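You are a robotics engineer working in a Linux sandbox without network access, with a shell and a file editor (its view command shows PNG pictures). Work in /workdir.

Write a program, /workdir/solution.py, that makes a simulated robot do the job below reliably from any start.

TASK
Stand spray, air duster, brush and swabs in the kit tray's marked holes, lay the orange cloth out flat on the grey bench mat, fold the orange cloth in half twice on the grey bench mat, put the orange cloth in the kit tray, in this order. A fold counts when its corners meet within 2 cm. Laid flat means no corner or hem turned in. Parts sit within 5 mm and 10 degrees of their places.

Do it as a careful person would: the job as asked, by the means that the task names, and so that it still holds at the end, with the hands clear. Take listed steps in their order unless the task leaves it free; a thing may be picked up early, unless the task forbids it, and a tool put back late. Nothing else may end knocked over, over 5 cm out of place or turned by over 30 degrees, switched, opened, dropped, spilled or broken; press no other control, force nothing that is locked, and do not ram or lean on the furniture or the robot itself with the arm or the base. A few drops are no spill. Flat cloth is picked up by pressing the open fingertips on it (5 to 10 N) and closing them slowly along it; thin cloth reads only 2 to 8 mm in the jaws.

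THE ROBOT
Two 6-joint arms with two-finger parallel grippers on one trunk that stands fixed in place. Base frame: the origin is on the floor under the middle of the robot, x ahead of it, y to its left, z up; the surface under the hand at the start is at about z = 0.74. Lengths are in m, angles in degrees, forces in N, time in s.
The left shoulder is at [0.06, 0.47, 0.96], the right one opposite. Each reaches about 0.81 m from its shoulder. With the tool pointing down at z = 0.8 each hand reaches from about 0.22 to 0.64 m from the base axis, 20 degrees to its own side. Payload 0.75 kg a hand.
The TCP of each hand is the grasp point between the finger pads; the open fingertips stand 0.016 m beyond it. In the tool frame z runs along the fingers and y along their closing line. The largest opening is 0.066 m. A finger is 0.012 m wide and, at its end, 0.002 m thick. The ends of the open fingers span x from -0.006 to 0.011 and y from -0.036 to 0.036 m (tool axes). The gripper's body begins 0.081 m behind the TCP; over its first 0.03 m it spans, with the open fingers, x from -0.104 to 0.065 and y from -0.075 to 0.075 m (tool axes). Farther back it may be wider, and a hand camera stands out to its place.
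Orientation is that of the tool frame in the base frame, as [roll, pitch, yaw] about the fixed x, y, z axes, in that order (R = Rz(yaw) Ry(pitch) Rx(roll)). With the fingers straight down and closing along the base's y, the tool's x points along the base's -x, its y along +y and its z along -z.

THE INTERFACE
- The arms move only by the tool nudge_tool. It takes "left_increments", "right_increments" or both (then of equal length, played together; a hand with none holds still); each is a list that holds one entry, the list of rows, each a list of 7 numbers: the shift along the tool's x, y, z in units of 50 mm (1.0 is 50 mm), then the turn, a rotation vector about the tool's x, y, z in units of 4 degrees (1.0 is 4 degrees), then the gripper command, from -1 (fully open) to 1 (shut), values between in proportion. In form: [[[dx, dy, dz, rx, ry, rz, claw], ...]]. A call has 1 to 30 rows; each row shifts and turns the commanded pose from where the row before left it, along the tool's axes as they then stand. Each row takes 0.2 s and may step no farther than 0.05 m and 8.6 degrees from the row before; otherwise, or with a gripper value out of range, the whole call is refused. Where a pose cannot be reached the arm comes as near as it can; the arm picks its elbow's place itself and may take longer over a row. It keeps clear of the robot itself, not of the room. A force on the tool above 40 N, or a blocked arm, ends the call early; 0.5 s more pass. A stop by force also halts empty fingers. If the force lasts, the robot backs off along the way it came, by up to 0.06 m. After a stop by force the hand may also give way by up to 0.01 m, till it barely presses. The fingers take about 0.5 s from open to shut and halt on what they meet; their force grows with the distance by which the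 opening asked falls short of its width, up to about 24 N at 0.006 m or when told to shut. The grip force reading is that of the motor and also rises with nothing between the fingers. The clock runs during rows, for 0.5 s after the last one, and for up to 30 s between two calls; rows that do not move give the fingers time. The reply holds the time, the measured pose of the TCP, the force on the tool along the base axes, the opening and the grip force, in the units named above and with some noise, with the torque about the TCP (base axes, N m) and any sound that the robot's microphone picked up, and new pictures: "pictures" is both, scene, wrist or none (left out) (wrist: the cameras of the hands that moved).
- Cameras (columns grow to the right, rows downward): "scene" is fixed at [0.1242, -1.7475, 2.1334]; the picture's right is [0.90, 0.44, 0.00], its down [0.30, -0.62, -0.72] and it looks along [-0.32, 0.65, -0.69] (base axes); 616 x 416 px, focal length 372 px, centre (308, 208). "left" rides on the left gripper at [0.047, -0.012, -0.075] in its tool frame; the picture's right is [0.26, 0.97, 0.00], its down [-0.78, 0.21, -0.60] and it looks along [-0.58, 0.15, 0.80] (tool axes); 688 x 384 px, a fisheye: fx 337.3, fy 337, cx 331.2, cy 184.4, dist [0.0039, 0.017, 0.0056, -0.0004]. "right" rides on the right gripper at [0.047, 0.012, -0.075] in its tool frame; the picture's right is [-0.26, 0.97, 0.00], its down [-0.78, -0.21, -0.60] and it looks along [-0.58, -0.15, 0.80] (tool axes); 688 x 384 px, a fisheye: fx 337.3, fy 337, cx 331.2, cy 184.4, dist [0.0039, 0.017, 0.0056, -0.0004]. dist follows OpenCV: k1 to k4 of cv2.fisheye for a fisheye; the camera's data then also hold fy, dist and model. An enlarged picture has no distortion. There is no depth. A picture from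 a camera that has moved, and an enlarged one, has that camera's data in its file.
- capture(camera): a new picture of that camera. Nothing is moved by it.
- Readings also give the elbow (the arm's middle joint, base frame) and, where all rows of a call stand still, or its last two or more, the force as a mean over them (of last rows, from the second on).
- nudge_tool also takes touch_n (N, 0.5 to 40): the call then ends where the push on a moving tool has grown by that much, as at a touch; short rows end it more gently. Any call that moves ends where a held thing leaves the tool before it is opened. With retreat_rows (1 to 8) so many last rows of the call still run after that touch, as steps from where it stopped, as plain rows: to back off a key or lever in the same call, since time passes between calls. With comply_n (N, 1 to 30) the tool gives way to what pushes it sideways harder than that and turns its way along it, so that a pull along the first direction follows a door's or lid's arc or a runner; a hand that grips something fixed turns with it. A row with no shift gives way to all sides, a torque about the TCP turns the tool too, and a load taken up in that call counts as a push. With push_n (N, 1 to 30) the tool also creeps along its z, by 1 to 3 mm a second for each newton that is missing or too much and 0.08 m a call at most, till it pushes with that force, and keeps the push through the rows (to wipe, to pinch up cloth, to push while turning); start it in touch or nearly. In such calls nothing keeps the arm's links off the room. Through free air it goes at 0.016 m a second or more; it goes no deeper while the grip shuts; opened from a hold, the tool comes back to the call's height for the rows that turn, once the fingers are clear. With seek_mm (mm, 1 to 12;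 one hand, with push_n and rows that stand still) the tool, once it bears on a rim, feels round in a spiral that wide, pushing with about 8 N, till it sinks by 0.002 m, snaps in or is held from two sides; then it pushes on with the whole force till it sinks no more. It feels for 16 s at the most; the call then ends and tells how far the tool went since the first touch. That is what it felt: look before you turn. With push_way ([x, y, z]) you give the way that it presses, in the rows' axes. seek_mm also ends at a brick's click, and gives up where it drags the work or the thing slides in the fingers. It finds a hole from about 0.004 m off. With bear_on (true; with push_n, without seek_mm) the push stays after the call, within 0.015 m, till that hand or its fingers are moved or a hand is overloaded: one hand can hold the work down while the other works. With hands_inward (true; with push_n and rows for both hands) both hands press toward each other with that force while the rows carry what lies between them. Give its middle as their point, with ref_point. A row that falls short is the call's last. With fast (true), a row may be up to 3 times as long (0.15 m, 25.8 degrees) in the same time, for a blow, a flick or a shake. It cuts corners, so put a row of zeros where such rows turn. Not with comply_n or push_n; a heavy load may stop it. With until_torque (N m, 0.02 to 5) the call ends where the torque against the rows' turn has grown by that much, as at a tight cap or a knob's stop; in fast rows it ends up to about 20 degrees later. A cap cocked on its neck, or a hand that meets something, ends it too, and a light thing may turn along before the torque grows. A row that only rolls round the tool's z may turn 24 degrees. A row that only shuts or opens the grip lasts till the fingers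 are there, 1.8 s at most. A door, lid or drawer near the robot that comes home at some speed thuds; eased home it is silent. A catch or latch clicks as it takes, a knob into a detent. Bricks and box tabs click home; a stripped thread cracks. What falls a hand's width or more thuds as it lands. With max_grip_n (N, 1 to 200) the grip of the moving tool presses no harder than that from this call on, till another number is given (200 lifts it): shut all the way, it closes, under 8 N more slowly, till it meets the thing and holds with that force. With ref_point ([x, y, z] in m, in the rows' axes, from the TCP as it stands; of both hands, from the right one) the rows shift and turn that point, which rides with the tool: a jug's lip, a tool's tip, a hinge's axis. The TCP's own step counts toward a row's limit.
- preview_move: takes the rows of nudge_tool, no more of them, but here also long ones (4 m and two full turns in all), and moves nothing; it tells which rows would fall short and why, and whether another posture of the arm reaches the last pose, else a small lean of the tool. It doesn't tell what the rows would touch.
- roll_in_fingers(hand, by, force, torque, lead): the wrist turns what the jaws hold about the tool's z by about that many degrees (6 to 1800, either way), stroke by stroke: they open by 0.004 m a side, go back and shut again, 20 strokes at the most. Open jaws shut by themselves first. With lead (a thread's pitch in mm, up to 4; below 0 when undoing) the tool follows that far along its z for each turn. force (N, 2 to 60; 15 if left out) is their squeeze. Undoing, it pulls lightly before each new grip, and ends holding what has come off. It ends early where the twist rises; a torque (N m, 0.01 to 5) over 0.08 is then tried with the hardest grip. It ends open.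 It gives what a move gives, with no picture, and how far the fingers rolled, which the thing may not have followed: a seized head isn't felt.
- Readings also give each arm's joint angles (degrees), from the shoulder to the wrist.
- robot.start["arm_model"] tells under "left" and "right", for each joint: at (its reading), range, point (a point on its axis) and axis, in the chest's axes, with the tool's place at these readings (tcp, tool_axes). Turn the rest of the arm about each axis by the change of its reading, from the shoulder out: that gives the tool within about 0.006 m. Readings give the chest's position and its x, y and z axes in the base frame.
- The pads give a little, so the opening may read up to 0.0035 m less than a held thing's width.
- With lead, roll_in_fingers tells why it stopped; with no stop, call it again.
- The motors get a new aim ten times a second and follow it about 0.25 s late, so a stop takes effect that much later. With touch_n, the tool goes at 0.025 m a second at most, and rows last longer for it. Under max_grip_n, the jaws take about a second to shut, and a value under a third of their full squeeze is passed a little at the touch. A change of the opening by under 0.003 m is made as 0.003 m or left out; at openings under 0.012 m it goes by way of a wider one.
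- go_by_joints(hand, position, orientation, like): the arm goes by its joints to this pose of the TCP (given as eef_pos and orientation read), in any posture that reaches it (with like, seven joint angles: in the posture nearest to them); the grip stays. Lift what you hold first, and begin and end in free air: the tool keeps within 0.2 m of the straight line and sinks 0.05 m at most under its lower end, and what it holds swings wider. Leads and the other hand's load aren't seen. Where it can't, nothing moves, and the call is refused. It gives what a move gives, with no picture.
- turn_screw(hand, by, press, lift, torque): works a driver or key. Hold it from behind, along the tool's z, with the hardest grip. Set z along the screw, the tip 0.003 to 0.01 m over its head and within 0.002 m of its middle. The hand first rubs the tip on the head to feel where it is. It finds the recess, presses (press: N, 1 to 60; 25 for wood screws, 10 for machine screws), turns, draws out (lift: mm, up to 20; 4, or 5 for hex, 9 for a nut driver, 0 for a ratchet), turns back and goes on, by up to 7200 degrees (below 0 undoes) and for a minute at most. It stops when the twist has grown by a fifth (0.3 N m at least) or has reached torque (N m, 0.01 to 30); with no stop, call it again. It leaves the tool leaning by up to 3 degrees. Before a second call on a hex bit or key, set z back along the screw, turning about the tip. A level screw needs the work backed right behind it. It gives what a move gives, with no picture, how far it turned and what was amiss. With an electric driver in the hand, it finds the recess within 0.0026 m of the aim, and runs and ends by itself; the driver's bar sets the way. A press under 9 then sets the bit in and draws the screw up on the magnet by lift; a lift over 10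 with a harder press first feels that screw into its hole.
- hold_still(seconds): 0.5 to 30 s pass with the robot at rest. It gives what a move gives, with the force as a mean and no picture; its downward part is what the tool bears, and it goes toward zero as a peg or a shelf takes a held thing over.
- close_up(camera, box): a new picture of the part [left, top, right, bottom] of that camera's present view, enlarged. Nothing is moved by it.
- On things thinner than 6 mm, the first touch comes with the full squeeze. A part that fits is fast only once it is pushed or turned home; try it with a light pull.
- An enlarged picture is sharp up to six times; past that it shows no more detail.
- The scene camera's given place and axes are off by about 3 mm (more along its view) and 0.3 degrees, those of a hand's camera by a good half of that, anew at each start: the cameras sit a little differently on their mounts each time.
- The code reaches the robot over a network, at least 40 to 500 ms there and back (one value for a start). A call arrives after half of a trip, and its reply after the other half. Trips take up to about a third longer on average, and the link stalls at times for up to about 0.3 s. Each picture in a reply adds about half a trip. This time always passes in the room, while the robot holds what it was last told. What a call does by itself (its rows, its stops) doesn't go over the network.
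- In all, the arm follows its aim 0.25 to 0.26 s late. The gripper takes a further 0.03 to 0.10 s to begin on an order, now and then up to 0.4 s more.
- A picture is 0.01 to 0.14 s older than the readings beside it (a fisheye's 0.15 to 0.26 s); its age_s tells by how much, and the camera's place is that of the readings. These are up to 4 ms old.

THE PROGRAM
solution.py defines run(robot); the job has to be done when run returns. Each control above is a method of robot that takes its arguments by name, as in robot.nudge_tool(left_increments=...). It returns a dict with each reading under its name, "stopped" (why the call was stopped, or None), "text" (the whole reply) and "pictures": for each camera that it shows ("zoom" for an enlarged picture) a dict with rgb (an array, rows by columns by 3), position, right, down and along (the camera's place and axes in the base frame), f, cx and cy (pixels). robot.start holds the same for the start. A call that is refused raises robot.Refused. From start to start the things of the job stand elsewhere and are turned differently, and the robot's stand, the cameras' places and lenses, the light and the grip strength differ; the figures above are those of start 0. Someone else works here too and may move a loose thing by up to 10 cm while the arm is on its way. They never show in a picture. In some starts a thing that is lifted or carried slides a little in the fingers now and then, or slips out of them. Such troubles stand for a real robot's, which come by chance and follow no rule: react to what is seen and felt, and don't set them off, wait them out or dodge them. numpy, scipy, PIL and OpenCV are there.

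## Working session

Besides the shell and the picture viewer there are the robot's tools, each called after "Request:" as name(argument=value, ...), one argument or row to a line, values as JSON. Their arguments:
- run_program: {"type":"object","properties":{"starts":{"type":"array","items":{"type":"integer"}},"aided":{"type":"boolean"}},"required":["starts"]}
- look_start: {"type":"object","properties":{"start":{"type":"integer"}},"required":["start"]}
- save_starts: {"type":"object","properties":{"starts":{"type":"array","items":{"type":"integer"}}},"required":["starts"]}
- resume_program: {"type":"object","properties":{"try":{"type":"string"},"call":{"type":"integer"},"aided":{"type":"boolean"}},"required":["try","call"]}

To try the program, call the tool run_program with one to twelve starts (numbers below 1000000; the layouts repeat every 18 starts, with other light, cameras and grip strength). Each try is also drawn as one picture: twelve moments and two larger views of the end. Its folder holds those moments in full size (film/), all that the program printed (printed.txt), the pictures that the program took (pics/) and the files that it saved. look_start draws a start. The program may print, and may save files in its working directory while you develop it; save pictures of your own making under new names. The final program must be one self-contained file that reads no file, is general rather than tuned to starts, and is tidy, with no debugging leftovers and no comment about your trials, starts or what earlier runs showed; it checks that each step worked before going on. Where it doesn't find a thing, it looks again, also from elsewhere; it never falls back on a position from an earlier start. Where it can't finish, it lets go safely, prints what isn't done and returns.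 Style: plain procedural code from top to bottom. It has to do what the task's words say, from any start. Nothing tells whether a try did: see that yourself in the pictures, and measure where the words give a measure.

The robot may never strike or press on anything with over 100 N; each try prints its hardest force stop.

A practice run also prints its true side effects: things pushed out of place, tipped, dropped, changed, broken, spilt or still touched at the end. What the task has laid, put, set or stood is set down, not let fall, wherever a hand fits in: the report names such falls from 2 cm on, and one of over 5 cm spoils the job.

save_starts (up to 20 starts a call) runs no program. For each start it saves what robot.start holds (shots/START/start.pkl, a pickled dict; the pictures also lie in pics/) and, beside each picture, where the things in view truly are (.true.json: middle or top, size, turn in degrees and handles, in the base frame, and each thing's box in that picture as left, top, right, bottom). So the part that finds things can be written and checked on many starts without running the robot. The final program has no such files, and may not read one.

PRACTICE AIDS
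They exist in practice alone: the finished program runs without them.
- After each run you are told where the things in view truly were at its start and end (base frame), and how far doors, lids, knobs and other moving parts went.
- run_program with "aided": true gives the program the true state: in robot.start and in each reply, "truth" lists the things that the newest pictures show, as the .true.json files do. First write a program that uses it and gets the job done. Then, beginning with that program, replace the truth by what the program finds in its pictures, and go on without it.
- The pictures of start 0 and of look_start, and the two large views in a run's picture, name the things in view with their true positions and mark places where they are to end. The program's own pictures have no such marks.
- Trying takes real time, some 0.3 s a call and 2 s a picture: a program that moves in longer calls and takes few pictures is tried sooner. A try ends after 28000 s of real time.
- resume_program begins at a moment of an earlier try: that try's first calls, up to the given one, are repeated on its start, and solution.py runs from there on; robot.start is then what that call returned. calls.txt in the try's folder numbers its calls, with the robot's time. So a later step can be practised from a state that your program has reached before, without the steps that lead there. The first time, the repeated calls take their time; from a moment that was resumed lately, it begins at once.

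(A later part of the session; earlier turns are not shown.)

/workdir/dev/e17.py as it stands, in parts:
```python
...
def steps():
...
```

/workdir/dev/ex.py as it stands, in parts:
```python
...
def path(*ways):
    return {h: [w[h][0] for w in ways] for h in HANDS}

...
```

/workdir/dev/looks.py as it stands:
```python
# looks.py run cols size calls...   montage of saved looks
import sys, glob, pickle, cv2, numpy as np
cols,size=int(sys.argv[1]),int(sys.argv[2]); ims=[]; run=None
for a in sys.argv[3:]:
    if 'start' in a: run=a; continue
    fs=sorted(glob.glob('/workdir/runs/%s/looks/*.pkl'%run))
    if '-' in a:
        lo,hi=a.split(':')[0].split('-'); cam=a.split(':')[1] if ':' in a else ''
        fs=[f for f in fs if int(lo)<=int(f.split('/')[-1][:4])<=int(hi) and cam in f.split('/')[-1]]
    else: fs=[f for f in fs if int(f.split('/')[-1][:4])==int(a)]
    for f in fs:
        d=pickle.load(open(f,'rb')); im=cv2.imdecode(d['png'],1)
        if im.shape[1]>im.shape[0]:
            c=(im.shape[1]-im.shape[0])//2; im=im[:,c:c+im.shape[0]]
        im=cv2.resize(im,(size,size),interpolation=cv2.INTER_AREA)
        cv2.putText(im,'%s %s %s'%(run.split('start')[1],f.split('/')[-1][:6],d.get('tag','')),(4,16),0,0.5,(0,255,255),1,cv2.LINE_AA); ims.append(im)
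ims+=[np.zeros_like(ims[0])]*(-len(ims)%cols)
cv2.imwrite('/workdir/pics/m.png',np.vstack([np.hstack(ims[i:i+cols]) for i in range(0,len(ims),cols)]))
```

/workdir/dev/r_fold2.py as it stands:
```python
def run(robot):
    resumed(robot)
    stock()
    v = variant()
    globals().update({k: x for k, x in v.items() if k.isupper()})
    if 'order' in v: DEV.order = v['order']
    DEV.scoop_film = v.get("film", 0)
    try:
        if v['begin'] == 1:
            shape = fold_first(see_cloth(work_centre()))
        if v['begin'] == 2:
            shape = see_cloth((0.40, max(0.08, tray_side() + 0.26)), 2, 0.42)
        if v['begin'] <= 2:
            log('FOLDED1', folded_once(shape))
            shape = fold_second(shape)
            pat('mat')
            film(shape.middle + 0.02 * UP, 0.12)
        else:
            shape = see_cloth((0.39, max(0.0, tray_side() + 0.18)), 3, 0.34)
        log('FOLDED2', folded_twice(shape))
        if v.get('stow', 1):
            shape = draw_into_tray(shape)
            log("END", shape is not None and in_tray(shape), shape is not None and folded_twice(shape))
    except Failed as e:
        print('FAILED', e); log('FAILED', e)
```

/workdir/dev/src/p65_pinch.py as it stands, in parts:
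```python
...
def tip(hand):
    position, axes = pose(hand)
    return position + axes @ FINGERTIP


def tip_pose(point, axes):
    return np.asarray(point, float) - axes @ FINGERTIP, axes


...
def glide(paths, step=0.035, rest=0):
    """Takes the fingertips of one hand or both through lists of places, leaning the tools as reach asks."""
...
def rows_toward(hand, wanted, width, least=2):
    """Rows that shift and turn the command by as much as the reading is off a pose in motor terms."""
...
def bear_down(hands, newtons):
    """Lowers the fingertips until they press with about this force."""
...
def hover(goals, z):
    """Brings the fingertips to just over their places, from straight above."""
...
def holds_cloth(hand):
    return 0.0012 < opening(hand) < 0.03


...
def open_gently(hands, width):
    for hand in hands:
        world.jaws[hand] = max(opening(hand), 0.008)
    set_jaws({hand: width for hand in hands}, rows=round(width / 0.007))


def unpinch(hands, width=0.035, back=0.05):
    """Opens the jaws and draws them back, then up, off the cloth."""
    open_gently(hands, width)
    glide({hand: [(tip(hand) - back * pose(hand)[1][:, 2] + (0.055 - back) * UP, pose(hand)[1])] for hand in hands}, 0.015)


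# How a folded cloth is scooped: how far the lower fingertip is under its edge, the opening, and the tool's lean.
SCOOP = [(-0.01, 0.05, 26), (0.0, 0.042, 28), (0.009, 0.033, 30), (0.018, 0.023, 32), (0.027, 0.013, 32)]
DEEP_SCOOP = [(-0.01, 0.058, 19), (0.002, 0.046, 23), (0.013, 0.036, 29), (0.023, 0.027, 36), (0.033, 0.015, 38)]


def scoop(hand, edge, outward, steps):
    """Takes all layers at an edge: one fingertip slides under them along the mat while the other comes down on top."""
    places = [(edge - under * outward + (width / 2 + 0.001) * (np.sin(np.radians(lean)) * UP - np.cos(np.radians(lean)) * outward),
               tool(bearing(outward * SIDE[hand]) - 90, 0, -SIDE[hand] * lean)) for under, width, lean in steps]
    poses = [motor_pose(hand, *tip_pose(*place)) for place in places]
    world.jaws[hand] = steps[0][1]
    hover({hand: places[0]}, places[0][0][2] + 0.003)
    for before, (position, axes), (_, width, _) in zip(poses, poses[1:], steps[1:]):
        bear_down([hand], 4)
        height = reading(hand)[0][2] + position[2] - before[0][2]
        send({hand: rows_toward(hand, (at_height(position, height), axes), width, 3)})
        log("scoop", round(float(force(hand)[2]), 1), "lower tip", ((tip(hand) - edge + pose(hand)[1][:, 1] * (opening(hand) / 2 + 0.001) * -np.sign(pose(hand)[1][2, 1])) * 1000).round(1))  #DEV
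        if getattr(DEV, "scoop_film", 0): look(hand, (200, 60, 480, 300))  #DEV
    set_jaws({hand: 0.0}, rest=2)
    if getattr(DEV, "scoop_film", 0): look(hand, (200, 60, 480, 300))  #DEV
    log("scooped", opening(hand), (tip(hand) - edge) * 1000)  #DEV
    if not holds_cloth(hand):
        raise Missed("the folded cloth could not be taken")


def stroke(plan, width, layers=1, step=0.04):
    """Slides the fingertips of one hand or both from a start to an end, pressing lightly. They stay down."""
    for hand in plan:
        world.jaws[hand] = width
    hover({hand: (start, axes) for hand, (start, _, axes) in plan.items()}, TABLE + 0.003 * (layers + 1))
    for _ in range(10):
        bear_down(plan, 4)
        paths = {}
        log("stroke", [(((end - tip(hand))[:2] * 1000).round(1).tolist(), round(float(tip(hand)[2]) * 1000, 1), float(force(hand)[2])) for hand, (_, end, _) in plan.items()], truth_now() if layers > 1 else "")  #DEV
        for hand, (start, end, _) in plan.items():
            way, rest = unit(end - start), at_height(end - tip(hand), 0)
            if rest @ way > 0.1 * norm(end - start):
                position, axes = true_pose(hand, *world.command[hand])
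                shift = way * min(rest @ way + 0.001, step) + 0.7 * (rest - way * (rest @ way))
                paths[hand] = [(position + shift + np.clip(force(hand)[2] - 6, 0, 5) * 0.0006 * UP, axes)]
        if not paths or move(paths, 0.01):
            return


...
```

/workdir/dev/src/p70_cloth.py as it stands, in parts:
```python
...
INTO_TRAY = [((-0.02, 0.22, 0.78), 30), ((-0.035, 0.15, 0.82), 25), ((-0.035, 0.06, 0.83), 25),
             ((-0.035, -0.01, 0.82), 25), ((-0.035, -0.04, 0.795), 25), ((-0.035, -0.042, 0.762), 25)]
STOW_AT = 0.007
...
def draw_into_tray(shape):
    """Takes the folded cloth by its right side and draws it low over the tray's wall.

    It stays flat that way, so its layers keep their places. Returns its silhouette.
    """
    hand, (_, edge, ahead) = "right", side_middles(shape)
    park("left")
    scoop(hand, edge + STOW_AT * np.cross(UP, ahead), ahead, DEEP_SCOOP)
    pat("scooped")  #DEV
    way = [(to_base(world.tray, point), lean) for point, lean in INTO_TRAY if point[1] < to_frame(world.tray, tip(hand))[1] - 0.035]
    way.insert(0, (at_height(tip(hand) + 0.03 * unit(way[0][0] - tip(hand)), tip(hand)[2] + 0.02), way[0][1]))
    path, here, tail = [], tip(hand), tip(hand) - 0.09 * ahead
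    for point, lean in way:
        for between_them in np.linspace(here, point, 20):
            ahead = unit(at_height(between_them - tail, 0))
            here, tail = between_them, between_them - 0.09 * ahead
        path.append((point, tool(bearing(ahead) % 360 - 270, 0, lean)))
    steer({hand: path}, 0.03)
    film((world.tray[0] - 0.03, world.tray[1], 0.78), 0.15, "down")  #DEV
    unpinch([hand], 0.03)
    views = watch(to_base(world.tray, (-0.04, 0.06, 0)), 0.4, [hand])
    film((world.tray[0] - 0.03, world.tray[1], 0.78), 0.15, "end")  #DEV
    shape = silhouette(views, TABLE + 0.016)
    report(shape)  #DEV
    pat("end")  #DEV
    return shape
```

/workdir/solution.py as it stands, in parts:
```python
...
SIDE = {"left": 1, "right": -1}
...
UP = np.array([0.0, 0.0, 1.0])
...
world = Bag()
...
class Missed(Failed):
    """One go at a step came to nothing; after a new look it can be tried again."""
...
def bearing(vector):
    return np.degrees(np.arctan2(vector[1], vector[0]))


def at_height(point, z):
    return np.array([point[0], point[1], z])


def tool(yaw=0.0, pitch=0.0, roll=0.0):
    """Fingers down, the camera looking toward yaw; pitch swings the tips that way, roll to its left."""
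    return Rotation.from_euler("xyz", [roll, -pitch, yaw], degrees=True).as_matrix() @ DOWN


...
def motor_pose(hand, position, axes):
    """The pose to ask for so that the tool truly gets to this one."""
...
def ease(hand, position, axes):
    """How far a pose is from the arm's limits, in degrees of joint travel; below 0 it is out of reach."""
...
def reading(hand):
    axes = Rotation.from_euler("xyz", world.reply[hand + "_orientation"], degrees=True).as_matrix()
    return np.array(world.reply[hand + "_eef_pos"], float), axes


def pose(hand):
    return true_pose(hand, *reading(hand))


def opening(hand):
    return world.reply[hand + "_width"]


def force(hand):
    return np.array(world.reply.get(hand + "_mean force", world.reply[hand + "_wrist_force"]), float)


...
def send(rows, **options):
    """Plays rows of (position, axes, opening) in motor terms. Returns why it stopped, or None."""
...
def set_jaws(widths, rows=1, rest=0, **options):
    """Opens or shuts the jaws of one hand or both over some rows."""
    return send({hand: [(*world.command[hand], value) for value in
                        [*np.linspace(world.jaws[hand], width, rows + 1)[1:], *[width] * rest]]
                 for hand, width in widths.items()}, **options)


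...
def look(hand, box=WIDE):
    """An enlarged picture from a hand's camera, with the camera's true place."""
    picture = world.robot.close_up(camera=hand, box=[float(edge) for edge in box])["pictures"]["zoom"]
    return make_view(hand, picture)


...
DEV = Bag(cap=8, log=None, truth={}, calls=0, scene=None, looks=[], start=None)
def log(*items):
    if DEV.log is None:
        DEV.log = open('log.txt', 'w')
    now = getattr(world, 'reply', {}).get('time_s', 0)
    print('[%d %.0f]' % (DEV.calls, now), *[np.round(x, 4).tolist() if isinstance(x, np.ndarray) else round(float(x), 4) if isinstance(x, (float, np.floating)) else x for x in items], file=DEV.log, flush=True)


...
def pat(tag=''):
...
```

```bash
cd /workdir; cat dev/queue.txt; cat dev/r_all.py; cat dev/cl.py
```

```text
def fold_cloth(shape):
    shape = lay_out(shape)
    log("FLAT")
    shape = fold_first(shape)
    log("FOLDED1", folded_once(shape))
    shape = fold_second(shape)
    pat('mat')
    log("FOLDED2", on_mat(shape), folded_twice(shape))
    return shape
import sys,re
# cl.py run [regex-from] : cloth log, compact
frm=sys.argv[2] if len(sys.argv)>2 else 'ITEMS DONE'
skip=sys.argv[3] if len(sys.argv)>3 else r'\] (stroke|down|pinched|hems|STROKE) | cloth \['
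on=False
for l in open('/workdir/runs/%s/log.txt'%sys.argv[1]):
    on = on or bool(re.search(frm,l))
    if not on or re.search(skip,l): continue
    l=re.sub(r'(\d*[1-9]\d*\.\d)\d+(?=[,\]])',r'\1',re.sub(r'(0\.\d\d\d)\d+',r'\1',l.rstrip())).replace(', ',' ')
    print(l[:190])
```

```bash
cd /workdir; python3 dev/cl.py 094_start1 VARIANT; cat dev/build.py
```

```text
[2 534] VARIANT dict(begin=3 film=1 order=[1,2,3,0] WIGGLE=(0.012 0.0 3) DEEP_SCOOP=[(-0.008 0.064 38) (0.004 0.058 38) (0.014 0.047 38) (0.024 0.035 38) (0.034 0.02 38)])
[5 536] SEEN cover 0.27 mid [393 -15] sides [156 159 157 153] diag [226 216] bends [62 73 60 68] dent 0 bulge 6 turn -2
[5 536]   TRUE 0.27 top 0.771 sides [6 12 1 11] diag [10 13] [[463 -81 764] [469 -79 743] [466 -91 746] [466 -92 761]] SPREAD 13
[5 536] FOLDED2 True
[10 547] scoop 7.2 lower tip [11.0 2.1 -1.0]
[10 547] PAT step K [466 -86 754] x [3 0 0 -3] y [7 -5 -6 5] z [3 6 21 24] SPREAD 13 0.27 0.771 tips [[319 299 1017] [410 -73 758]]
[12 550] scoop 7.4 lower tip [2.6 14.4 -1.3]
[12 550] PAT step K [466 -86 754] x [3 0 -1 -3] y [7 -5 -6 5] z [3 7 21 24] SPREAD 13 0.26 0.77 tips [[319 299 1017] [402 -66 753]]
[14 554] scoop 8.1 lower tip [-0.0 23.3 -1.2]
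[14 554] PAT step K [464 -86 754] x [4 0 -1 -2] y [7 -5 -6 5] z [3 7 22 24] SPREAD 13 0.26 0.77 tips [[318 299 1017] [399 -61 750]]
[16 557] scoop 10.7 lower tip [-0.6 34.4 -1.2]
[16 557] PAT step K [461 -85 755] x [3 0 -1 -2] y [6 -6 -6 5] z [3 7 24 25] SPREAD 12 0.25 0.769 tips [[318 300 1018] [398 -56 745]]
[19 559] scooped 0.008 [-0.762 44.7 8.2]
[19 559] PAT scooped K [460 -83 760] x [2 0 -1 0] y [3 -6 -4 7] z [3 14 33 31] SPREAD 12 0.24 0.775 tips [[318 300 1018] [398 -54 748]]
[22 562] PAT steer K [437 -107 773] x [1 0 1 -1] y [1 -6 -3 7] z [8 32 46 46] SPREAD 13 0.24 0.793 tips [[318 300 1018] [376 -76 762]]
[26 567] PAT steer K [363 -191 823] x [-9 -2 5 7] y [-3 -5 -1 9] z [56 83 97 96] SPREAD 20 0.21 0.85 tips [[318 300 1018] [322 -138 821]]
[30 571] PAT steer K [379 -259 833] x [-7 1 4 2] y [-3 -5 0 8] z [61 94 110 107] SPREAD 14 0.21 0.859 tips [[318 300 1018] [320 -228 830]]
[33 574] PAT steer K [379 -330 818] x [-10 1 6 3] y [-5 -5 2 9] z [46 79 94 93] SPREAD 18 0.21 0.849 tips [[318 300 1018] [321 -300 820]]
[35 576] PAT steer K [383 -353 795] x [-7 1 5 1] y [-1 -6 0 6] z [22 57 71 71] SPREAD 12 0.23 0.825 tips [[318 300 1018] [322 -329 795]]
[37 579] PAT steer K [380 -364 767] x [-1 1 3 -3] y [8 -7 -5 5] z [7 22 38 40] SPREAD 15 0.24 0.793 tips [[318 300 1018] [325 -331 763]]
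[43 589] SEEN cover 0.28 mid [322 -286] sides [154 169 160 155] diag [228 223] bends [81 73 71 57] dent 0 bulge 5 turn -2
[43 589]   TRUE 0.27 top 0.781 sides [9 16 5 10] diag [7 20] [[384 -364 766] [381 -355 747] [384 -371 747] [388 -374 764]] SPREAD 20
[43 589] PAT end K [384 -366 756] x [-3 -1 3 0] y [11 -5 -8 2] z [7 7 24 26] SPREAD 19 0.27 0.781 tips [[318 300 1018] [271 -334 1030]]
[43 589] END True True
import sys, glob, os
# build.py out [final] extra_files...
out=sys.argv[1]; final='final' in sys.argv
extra=[a for a in sys.argv[2:] if a!='final']
txt=''.join(open(f).read() for f in sorted(glob.glob('/workdir/dev/src/p*.py')))
if final:
    txt=''.join(l for l in txt.splitlines(True) if '#DEV' not in l).rstrip()+'\n'
else:
    txt+=open('/workdir/dev/devtools.py').read()
txt+=''.join('\n'+open(f).read() for f in extra)
compile(txt,out,'exec')
open(out,'w').write(txt)
```

```bash
cd /workdir; python3 - <<'E'
import re
p='dev/src/p65_pinch.py'; s=open(p).read()
old=s[s.index('# How a folded cloth is scooped'):s.index('def stroke(')]
new='''# How a folded cloth is scooped: how far the lower fingertip is under its edge, the opening, and the tool's lean.
SCOOP = [(-0.01, 0.05, 26), (0.0, 0.042, 28), (0.009, 0.033, 30), (0.018, 0.023, 32), (0.027, 0.013, 32)]
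DEEP_SCOOP = [(-0.008, 0.064, 38), (0.004, 0.058, 38), (0.014, 0.047, 38), (0.024, 0.035, 38), (0.034, 0.02, 38)]


def scoop(hand, edge, outward, steps, sway=0.0):
    """Takes all layers at an edge: one fingertip slides under them along the mat while the other comes down on top.

    Swaying along the edge lets the hems ride up the finger instead of being pushed ahead of it.
    """
    places = [(edge - under * outward + (width / 2 + 0.001) * (np.sin(np.radians(lean)) * UP - np.cos(np.radians(lean)) * outward),
               tool(bearing(outward * SIDE[hand]) - 90, 0, -SIDE[hand] * lean)) for under, width, lean in steps]
    poses = [motor_pose(hand, *tip_pose(*place)) for place in places]
    offsets = [sway, 0, -sway, 0] * 3 if sway else [0] * 3
    world.jaws[hand] = steps[0][1]
    hover({hand: places[0]}, places[0][0][2] + 0.003)
    for before, (position, axes), (_, width, _) in zip(poses, poses[1:], steps[1:]):
        bear_down([hand], 3 if sway else 4)
        height = reading(hand)[0][2] + position[2] - before[0][2]
        rows = rows_toward(hand, (at_height(position, height), axes), width, len(offsets))
        send({hand: [(row[0] + offset * axes[:, 0], *row[1:]) for row, offset in zip(rows, offsets)]})
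        log("scoop", round(float(force(hand)[2]), 1), "lower tip", ((tip(hand) - edge + pose(hand)[1][:, 1] * (opening(hand) / 2 + 0.001) * -np.sign(pose(hand)[1][2, 1])) * 1000).round(1))  #DEV
        if getattr(DEV, "scoop_film", 0): look(hand, (200, 60, 480, 300))  #DEV
    set_jaws({hand: 0.0}, rest=2)
    if getattr(DEV, "scoop_film", 0): look(hand, (200, 60, 480, 300))  #DEV
    log("scooped", opening(hand), (tip(hand) - edge) * 1000)  #DEV
    if not holds_cloth(hand):
        raise Missed("the folded cloth could not be taken")


'''
s=s.replace(old,new); open(p,'w').write(s)
p='dev/src/p70_cloth.py'; s=open(p).read()
s=s.replace('ahead, DEEP_SCOOP)','ahead, DEEP_SCOOP, 0.012)')
s=s.replace('''    unpinch([hand], 0.03)
    views = watch''','''    open_gently([hand], 0.03)
    pat("opened")  #DEV
    glide({hand: [(tip(hand) - 0.05 * pose(hand)[1][:, 2] + 0.005 * UP, pose(hand)[1])]}, 0.015)
    pat("off")  #DEV
    views = watch''')
open(p,'w').write(s)
E
python3 dev/build.py solution.py dev/r_fold2.py
cat > dev/queue.txt <<'E'
dict(begin=3,order=[1,2,3,0],INTO_TRAY=[((-0.02,0.22,0.78),30),((-0.035,0.15,0.82),25),((-0.035,0.06,0.83),25),((-0.035,-0.01,0.82),25),((-0.035,-0.046,0.795),25),((-0.035,-0.046,0.78),25),((-0.035,-0.037,0.762),25)])
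dict(begin=3,order=[1,2,3,0],STOW_AT=0.025,INTO_TRAY=[((-0.0,0.22,0.78),30),((-0.017,0.15,0.82),25),((-0.017,0.06,0.83),25),((-0.017,-0.01,0.82),25),((-0.017,-0.046,0.795),25),((-0.017,-0.046,0.78),25),((-0.017,-0.037,0.762),25)])
dict(begin=3,order=[1,2,3,0],INTO_TRAY=[((-0.02,0.22,0.78),38),((-0.035,0.15,0.82),38),((-0.035,0.06,0.83),38),((-0.035,-0.01,0.82),38),((-0.035,-0.046,0.795),38),((-0.035,-0.046,0.78),38),((-0.035,-0.04,0.762),38)])
E
python3 - <<'E'
import sys; sys.path.insert(0,'.')
import importlib.util, numpy as np
sp=importlib.util.spec_from_file_location('s','solution.py'); s=importlib.util.module_from_spec(sp); sp.loader.exec_module(s)
for x,y in ((.32,-.335),(.32,-.235),(.32,-.435),(.42,-.335),(.37,-.435),(.37,-.235)):
    print(x,y,[round(s.ease('right',*s.tip_pose((x,y,.762),s.tool(0,0,l)))) for l in (15,25,32,38,45,52)])
E
```

```text
0.32 -0.335 [12, 16, 21, 27, 33, 39]
0.32 -0.235 [12, 12, 15, 20, 27, 35]
0.32 -0.435 [17, 23, 29, 34, 40, 38]
0.42 -0.335 [23, 25, 29, 33, 36, 33]
0.37 -0.435 [21, 27, 32, 37, 39, 35]
0.37 -0.235 [17, 16, 19, 23, 29, 36]
```

Request:
resume_program(
  try="093_start1",
  call=391,
  aided=true,
)

```text
start 1: the program ran to its end; ended at 585 s after 39 calls; force stops 0; side effects: none; picture: runs/095_start1/film.png
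truly, at the start (base frame, m): screen spray bottle middle [0.314, 0.157, 0.795], turned 107.0 degrees; air duster can middle [0.245, 0.18, 0.802], turned -127.0 degrees; keyboard brush middle [0.448, 0.263, 0.788], turned -86.0 degrees; swab tube middle [0.531, 0.11, 0.783], turned 111.0 degrees; orange cloth middle [0.376, -0.032, 0.763], its own corners [[0.288, 0.024, 0.752], [0.365, -0.059, 0.742], [0.334, -0.094, 0.794], [0.448, 0.08, 0.743]], 27% lying open; grey bench mat top [0.484, -0.048, 0.74], turned -90.0 degrees; kit tray top [0.315, -0.29, 0.744], turned -90.0 degrees; kit tray middle [0.355, -0.29, 0.757], turned -90.0 degrees
truly, at the end (base frame, m): screen spray bottle middle [0.473, -0.213, 0.799], turned 85.0 degrees; air duster can middle [0.472, -0.268, 0.806], turned -171.0 degrees; keyboard brush middle [0.472, -0.322, 0.792], turned 93.0 degrees; swab tube middle [0.472, -0.37, 0.787], turned -18.0 degrees; orange cloth middle [0.317, -0.293, 0.758], its own corners [[0.375, -0.371, 0.767], [0.373, -0.362, 0.747], [0.373, -0.377, 0.747], [0.377, -0.383, 0.763]], 26% lying open; grey bench mat top [0.484, -0.048, 0.74], turned -90.0 degrees; kit tray top [0.315, -0.29, 0.744], turned -90.0 degrees; kit tray middle [0.355, -0.29, 0.757], turned -90.0 degrees; key cap middle [0.275, -0.527, 0.757], turned 0.0 degrees; key cap middle [0.315, -0.527, 0.757], turned -90.0 degrees; key cap middle [0.355, -0.527, 0.757], turned -90.0 degrees; key cap middle [0.395, -0.527, 0.757], turned -90.0 degrees; key cap middle [0.275, -0.565, 0.757], turned -90.0 degrees; key cap middle [0.315, -0.565, 0.757], turned -90.0 degrees; key cap middle [0.355, -0.565, 0.757], turned 0.0 degrees; key cap middle [0.435, -0.527, 0.757], turned -90.0 degrees
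```

Request:
resume_program(
  try="093_start1",
  call=391,
  aided=true,
)

```text
start 1: the program ran to its end; ended at 584 s after 39 calls; force stops 0; side effects: none; picture: runs/096_start1/film.png
truly, at the start (base frame, m): screen spray bottle middle [0.314, 0.157, 0.795], turned 107.0 degrees; air duster can middle [0.245, 0.18, 0.802], turned -127.0 degrees; keyboard brush middle [0.448, 0.263, 0.788], turned -86.0 degrees; swab tube middle [0.531, 0.11, 0.783], turned 111.0 degrees; orange cloth middle [0.376, -0.032, 0.763], its own corners [[0.288, 0.024, 0.752], [0.365, -0.059, 0.742], [0.334, -0.094, 0.794], [0.448, 0.08, 0.743]], 27% lying open; grey bench mat top [0.484, -0.048, 0.74], turned -90.0 degrees; kit tray top [0.315, -0.29, 0.744], turned -90.0 degrees; kit tray middle [0.355, -0.29, 0.757], turned -90.0 degrees
truly, at the end (base frame, m): screen spray bottle middle [0.473, -0.213, 0.799], turned 85.0 degrees; air duster can middle [0.472, -0.268, 0.806], turned -171.0 degrees; keyboard brush middle [0.472, -0.322, 0.792], turned 93.0 degrees; swab tube middle [0.472, -0.37, 0.787], turned -18.0 degrees; orange cloth middle [0.324, -0.291, 0.757], its own corners [[0.382, -0.365, 0.771], [0.383, -0.373, 0.747], [0.381, -0.381, 0.75], [0.384, -0.375, 0.766]], 26% lying open; grey bench mat top [0.484, -0.048, 0.74], turned -90.0 degrees; kit tray top [0.315, -0.29, 0.744], turned -90.0 degrees; kit tray middle [0.355, -0.29, 0.757], turned -90.0 degrees; key cap middle [0.275, -0.527, 0.757], turned 0.0 degrees; key cap middle [0.315, -0.527, 0.757], turned -90.0 degrees; key cap middle [0.355, -0.527, 0.757], turned -90.0 degrees; key cap middle [0.395, -0.527, 0.757], turned -90.0 degrees; key cap middle [0.275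, -0.565, 0.757], turned -90.0 degrees; key cap middle [0.315, -0.565, 0.757], turned -90.0 degrees; key cap middle [0.355, -0.565, 0.757], turned 0.0 degrees; key cap middle [0.435, -0.527, 0.757], turned -90.0 degrees
```

Request:
resume_program(
  try="093_start1",
  call=391,
  aided=true,
)

```text
start 1: the program ran to its end; ended at 587 s after 44 calls; force stops 1, the hardest at 40 N; side effects: none; picture: runs/097_start1/film.png
truly, at the start (base frame, m): screen spray bottle middle [0.314, 0.157, 0.795], turned 107.0 degrees; air duster can middle [0.245, 0.18, 0.802], turned -127.0 degrees; keyboard brush middle [0.448, 0.263, 0.788], turned -86.0 degrees; swab tube middle [0.531, 0.11, 0.783], turned 111.0 degrees; orange cloth middle [0.376, -0.032, 0.763], its own corners [[0.288, 0.024, 0.752], [0.365, -0.059, 0.742], [0.334, -0.094, 0.794], [0.448, 0.08, 0.743]], 27% lying open; grey bench mat top [0.484, -0.048, 0.74], turned -90.0 degrees; kit tray top [0.315, -0.29, 0.744], turned -90.0 degrees; kit tray middle [0.355, -0.29, 0.757], turned -90.0 degrees
truly, at the end (base frame, m): screen spray bottle middle [0.473, -0.213, 0.799], turned 85.0 degrees; air duster can middle [0.472, -0.268, 0.806], turned -171.0 degrees; keyboard brush middle [0.472, -0.322, 0.792], turned 93.0 degrees; swab tube middle [0.472, -0.37, 0.787], turned -18.0 degrees; orange cloth middle [0.313, -0.298, 0.758], its own corners [[0.378, -0.373, 0.766], [0.374, -0.373, 0.747], [0.375, -0.385, 0.749], [0.378, -0.387, 0.764]], 26% lying open; grey bench mat top [0.484, -0.048, 0.74], turned -90.0 degrees; kit tray top [0.315, -0.29, 0.744], turned -90.0 degrees; kit tray middle [0.355, -0.29, 0.757], turned -90.0 degrees; key cap middle [0.275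, -0.527, 0.757], turned 0.0 degrees; key cap middle [0.315, -0.527, 0.757], turned -90.0 degrees; key cap middle [0.355, -0.527, 0.757], turned -90.0 degrees; key cap middle [0.275, -0.565, 0.757], turned -90.0 degrees; key cap middle [0.395, -0.527, 0.757], turned -90.0 degrees; key cap middle [0.315, -0.565, 0.757], turned -90.0 degrees; key cap middle [0.355, -0.565, 0.757], turned 0.0 degrees; key cap middle [0.435, -0.527, 0.757], turned -90.0 degrees
```

```bash
cd /workdir; for r in 095 096 097; do python3 dev/cl.py ${r}_start1 "PAT scooped" | cut -c1-170; echo; done
```

```text
[14 560] PAT scooped K [460 -84 758] x [2 -1 -1 1] y [5 -6 -6 7] z [3 12 28 28] SPREAD 12 0.24 0.777 tips [[318 299 1017] [399 -55 748]]
[17 563] PAT steer K [440 -106 774] x [1 0 -1 0] y [2 -6 -2 7] z [10 29 49 46] SPREAD 13 0.24 0.792 tips [[318 300 1017] [379 -76 763]]
[21 567] PAT steer K [359 -194 820] x [-9 -2 4 8] y [-1 -5 0 6] z [53 78 96 92] SPREAD 18 0.21 0.85 tips [[318 300 1017] [322 -138 822]]
[25 571] PAT steer K [380 -261 830] x [-9 2 2 4] y [0 -4 -1 6] z [55 90 108 105] SPREAD 14 0.21 0.859 tips [[318 300 1017] [322 -228 831]]
[28 575] PAT steer K [378 -331 814] x [-10 1 4 5] y [-2 -5 0 7] z [42 74 92 90] SPREAD 17 0.21 0.848 tips [[318 300 1017] [321 -299 820]]
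[30 577] PAT steer K [384 -360 792] x [-9 2 4 4] y [2 -6 -2 5] z [17 52 70 68] SPREAD 13 0.23 0.823 tips [[318 300 1017] [323 -335 796]]
[31 578] PAT steer K [381 -365 776] x [-5 1 2 2] y [6 -6 -4 3] z [7 35 53 51] SPREAD 13 0.23 0.807 tips [[318 300 1017] [321 -337 779]]
[32 579] PAT steer K [371 -366 768] x [1 0 1 -2] y [7 -8 -4 5] z [7 20 41 43] SPREAD 14 0.23 0.791 tips [[318 300 1017] [319 -327 761]]
[34 581] PAT opened K [371 -369 760] x [2 0 2 -3] y [10 -5 -7 3] z [7 12 31 31] SPREAD 17 0.24 0.791 tips [[318 300 1017] [318 -326 760]]
[35 582] PAT off K [377 -370 756] x [-2 -2 2 1] y [11 -4 -10 2] z [7 7 23 26] SPREAD 21 0.26 0.785 tips [[318 300 1017] [314 -347 805]]
[38 585] SEEN cover 0.27 mid [320 -289] sides [148 170 161 155] diag [229 219] bends [76 73 67 61] dent 3 bulge 6 turn -6
[38 585]   TRUE 0.26 top 0.785 sides [9 15 7 12] diag [6 21] [[378 -368 767] [375 -359 747] [376 -374 747] [380 -380 763]] SPREAD 21
[38 585] PAT end K [377 -370 756] x [-2 -1 3 0] y [11 -4 -10 2] z [7 7 23 27] SPREAD 21 0.26 0.785 tips [[318 300 1018] [272 -333 1031]]
[38 585] END True True

[14 558] PAT scooped K [461 -79 761] x [-2 -1 0 3] y [1 -8 -3 9] z [3 14 32 34] SPREAD 17 0.24 0.776 tips [[318 300 1017] [415 -54 748]]
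[17 562] PAT steer K [441 -97 782] x [-1 -1 1 1] y [-4 -9 0 14] z [20 37 53 56] SPREAD 23 0.24 0.796 tips [[318 300 1017] [396 -75 763]]
[21 566] PAT steer K [372 -176 835] x [-9 -6 5 11] y [-5 -9 -1 16] z [72 88 106 113] SPREAD 30 0.21 0.853 tips [[318 300 1017] [340 -138 822]]
[25 570] PAT steer K [384 -251 844] x [-5 0 2 3] y [-6 -9 1 14] z [79 100 117 119] SPREAD 22 0.2 0.86 tips [[318 300 1017] [339 -229 830]]
[28 573] PAT steer K [384 -318 832] x [-6 -1 5 2] y [-9 -13 1 20] z [67 86 105 108] SPREAD 33 0.21 0.849 tips [[318 300 1017] [340 -299 821]]
[30 576] PAT steer K [387 -352 807] x [-3 0 4 0] y [-7 -11 0 19] z [43 62 81 83] SPREAD 30 0.23 0.824 tips [[318 300 1017] [341 -335 796]]
[31 576] PAT steer K [384 -356 790] x [-5 -2 5 3] y [-7 -13 -1 20] z [25 44 63 66] SPREAD 33 0.23 0.809 tips [[318 300 1017] [339 -336 779]]
[32 578] PAT steer K [371 -344 781] x [-5 0 9 -3] y [-14 -17 -1 31] z [21 29 54 60] SPREAD 48 0.23 0.8 tips [[318 300 1017] [337 -323 762]]
[34 579] PAT opened K [376 -346 775] x [-5 -3 12 -4] y [-18 -18 -5 42] z [10 16 52 61] SPREAD 60 0.24 0.801 tips [[318 300 1017] [340 -324 762]]
[35 581] PAT off K [385 -370 758] x [0 -1 2 -1] y [1 -8 -1 8] z [7 10 26 31] SPREAD 16 0.26 0.776 tips [[318 300 1017] [335 -345 806]]
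[38 584] SEEN cover 0.27 mid [327 -285] sides [153 160 157 151] diag [220 219] bends [74 50 66 66] dent 2 bulge 9 turn -10
[38 584]   TRUE 0.26 top 0.776 sides [8 8 7 10] diag [16 2] [[384 -362 771] [386 -370 747] [384 -378 750] [387 -372 766]] SPREAD 16
[38 584] PAT end K [385 -370 758] x [0 -1 2 -1] y [1 -8 -1 8] z [7 10 26 31] SPREAD 16 0.26 0.776 tips [[318 300 1017] [272 -332 1031]]
[38 584] END True True

[20 561] PAT scooped K [460 -82 766] x [4 1 2 -6] y [2 -7 -1 6] z [3 20 38 42] SPREAD 14 0.25 0.782 tips [[319 299 1017] [401 -55 746]]
[22 564] PAT steer K [428 -112 772] x [1 0 3 -4] y [4 -7 -5 8] z [9 21 43 53] SPREAD 15 0.25 0.793 tips [[319 299 1017] [377 -75 758]]
[26 568] PAT steer K [352 -193 830] x [-5 -7 7 5] y [-1 -6 -3 10] z [65 78 104 111] SPREAD 19 0.21 0.853 tips [[319 299 1017] [321 -137 821]]
[30 572] PAT steer K [378 -262 843] x [-3 -3 3 2] y [0 -9 -8 16] z [80 92 115 126] SPREAD 25 0.2 0.866 tips [[319 299 1017] [326 -226 833]]
[33 575] PAT steer K [376 -328 834] x [-4 -2 7 0] y [-5 -10 -2 17] z [68 83 109 114] SPREAD 27 0.21 0.855 tips [[319 299 1017] [322 -299 821]]
[35 577] PAT steer K [378 -360 806] x [-3 -1 5 -1] y [-1 -10 -5 15] z [41 56 79 88] SPREAD 25 0.23 0.828 tips [[319 299 1017] [322 -335 795]]
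[36 578] PAT steer K [377 -362 792] x [-5 -2 6 0] y [-4 -9 -3 17] z [25 44 66 73] SPREAD 26 0.23 0.814 tips [[319 299 1017] [322 -334 781]]
[37 579] PAT steer K [377 -360 780] x [-7 -1 7 2] y [-8 -13 -2 23] z [10 34 56 62] SPREAD 35 0.24 0.802 tips [[319 299 1017] [326 -331 764]]
[39 581] PAT opened K [371 -372 765] x [1 -7 3 3] y [3 -6 -6 9] z [7 15 35 43] SPREAD 18 0.24 0.793 tips [[319 299 1017] [324 -330 762]]
[40 583] PAT off K [379 -376 757] x [-2 -1 2 2] y [6 -6 -7 7] z [7 9 25 26] SPREAD 14 0.27 0.777 tips [[319 299 1017] [322 -360 806]]
[43 586] SEEN cover 0.28 mid [317 -296] sides [157 169 158 154] diag [226 224] bends [72 74 67 66] dent 3 bulge 7 turn -4
[43 586]   TRUE 0.26 top 0.777 sides [4 12 4 14] diag [12 15] [[381 -370 766] [377 -370 747] [378 -382 749] [381 -384 764]] SPREAD 15
[43 586] PAT end K [379 -376 756] x [-2 -1 2 2] y [6 -6 -7 7] z [7 9 24 26] SPREAD 14 0.26 0.777 tips [[319 299 1017] [271 -333 1037]]
[43 586] END True True
```

```bash
cd /workdir; for r in 095 096 097; do python3 dev/cl.py ${r}_start1 "FOLDED2" | head -n 9 | cut -c1-220; echo; done; python3 dev/looks.py 3 420 095_start1 33-38:scene; cp pics/m.png pics/m1.png;  python3 dev/looks.py 3 420 096_start1 33-38:scene; cp pics/m.png pics/m2.png; python3 dev/looks.py 3 420 097_start1 38-43:scene; python3 -c "
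from PIL import Image
ims=[Image.open('pics/'+n+'.png') for n in ('m1','m2','m')]
w=max(i.width for i in ims); h=sum(i.height for i in ims); o=Image.new('RGB',(w,h)); y=0
for i in ims: o.paste(i,(0,y)); y+=i.height
o.save('pics/m.png')"
```

```text
[5 536] FOLDED2 True
[10 547] scoop 7.6 lower tip [8.2 1.3 -1.1]
[11 551] scoop 5.7 lower tip [2.8 14.1 -1.2]
[12 554] scoop 4.5 lower tip [-0.9 24.3 -1.1]
[13 558] scoop 8.4 lower tip [-0.6 34.7 -1.0]
[14 560] scooped 0.008 [-0.133 44.1 8.2]
[14 560] PAT scooped K [460 -84 758] x [2 -1 -1 1] y [5 -6 -6 7] z [3 12 28 28] SPREAD 12 0.24 0.777 tips [[318 299 1017] [399 -55 748]]
[17 563] PAT steer K [440 -106 774] x [1 0 -1 0] y [2 -6 -2 7] z [10 29 49 46] SPREAD 13 0.24 0.792 tips [[318 300 1017] [379 -76 763]]
[21 567] PAT steer K [359 -194 820] x [-9 -2 4 8] y [-1 -5 0 6] z [53 78 96 92] SPREAD 18 0.21 0.85 tips [[318 300 1017] [322 -138 822]]

[5 536] FOLDED2 True
[10 547] scoop 6.5 lower tip [10.4 2.9 -1.1]
[11 550] scoop 6.6 lower tip [1.9 14.4 -1.0]
[12 554] scoop 4.9 lower tip [-1.1 25.0 -1.3]
[13 557] scoop 9.9 lower tip [-1.5 34.6 -1.2]
[14 558] scooped 0.009 [-1.9 44.9 7.5]
[14 558] PAT scooped K [461 -79 761] x [-2 -1 0 3] y [1 -8 -3 9] z [3 14 32 34] SPREAD 17 0.24 0.776 tips [[318 300 1017] [415 -54 748]]
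[17 562] PAT steer K [441 -97 782] x [-1 -1 1 1] y [-4 -9 0 14] z [20 37 53 56] SPREAD 23 0.24 0.796 tips [[318 300 1017] [396 -75 763]]
[21 566] PAT steer K [372 -176 835] x [-9 -6 5 11] y [-5 -9 -1 16] z [72 88 106 113] SPREAD 30 0.21 0.853 tips [[318 300 1017] [340 -138 822]]

[5 536] FOLDED2 True
[10 544] STOP stopped in row 5 (right hand): the force on the tool passed its limit at 40 N (the readings are from after the stop); the commanded pose is now the measured one
[10 545] scoop 2.6 lower tip [3.3 -5.5 -0.8]
[11 548] scoop 1.0 lower tip [-0.2 13.1 1.5]
[18 557] scoop 9.3 lower tip [5.9 21.9 -1.2]
[19 560] scoop 6.8 lower tip [3.6 34.2 -1.2]
[20 561] scooped 0.009 [2.2 43.3 5.7]
[20 561] PAT scooped K [460 -82 766] x [4 1 2 -6] y [2 -7 -1 6] z [3 20 38 42] SPREAD 14 0.25 0.782 tips [[319 299 1017] [401 -55 746]]
[22 564] PAT steer K [428 -112 772] x [1 0 3 -4] y [4 -7 -5 8] z [9 21 43 53] SPREAD 15 0.25 0.793 tips [[319 299 1017] [377 -75 758]]
```

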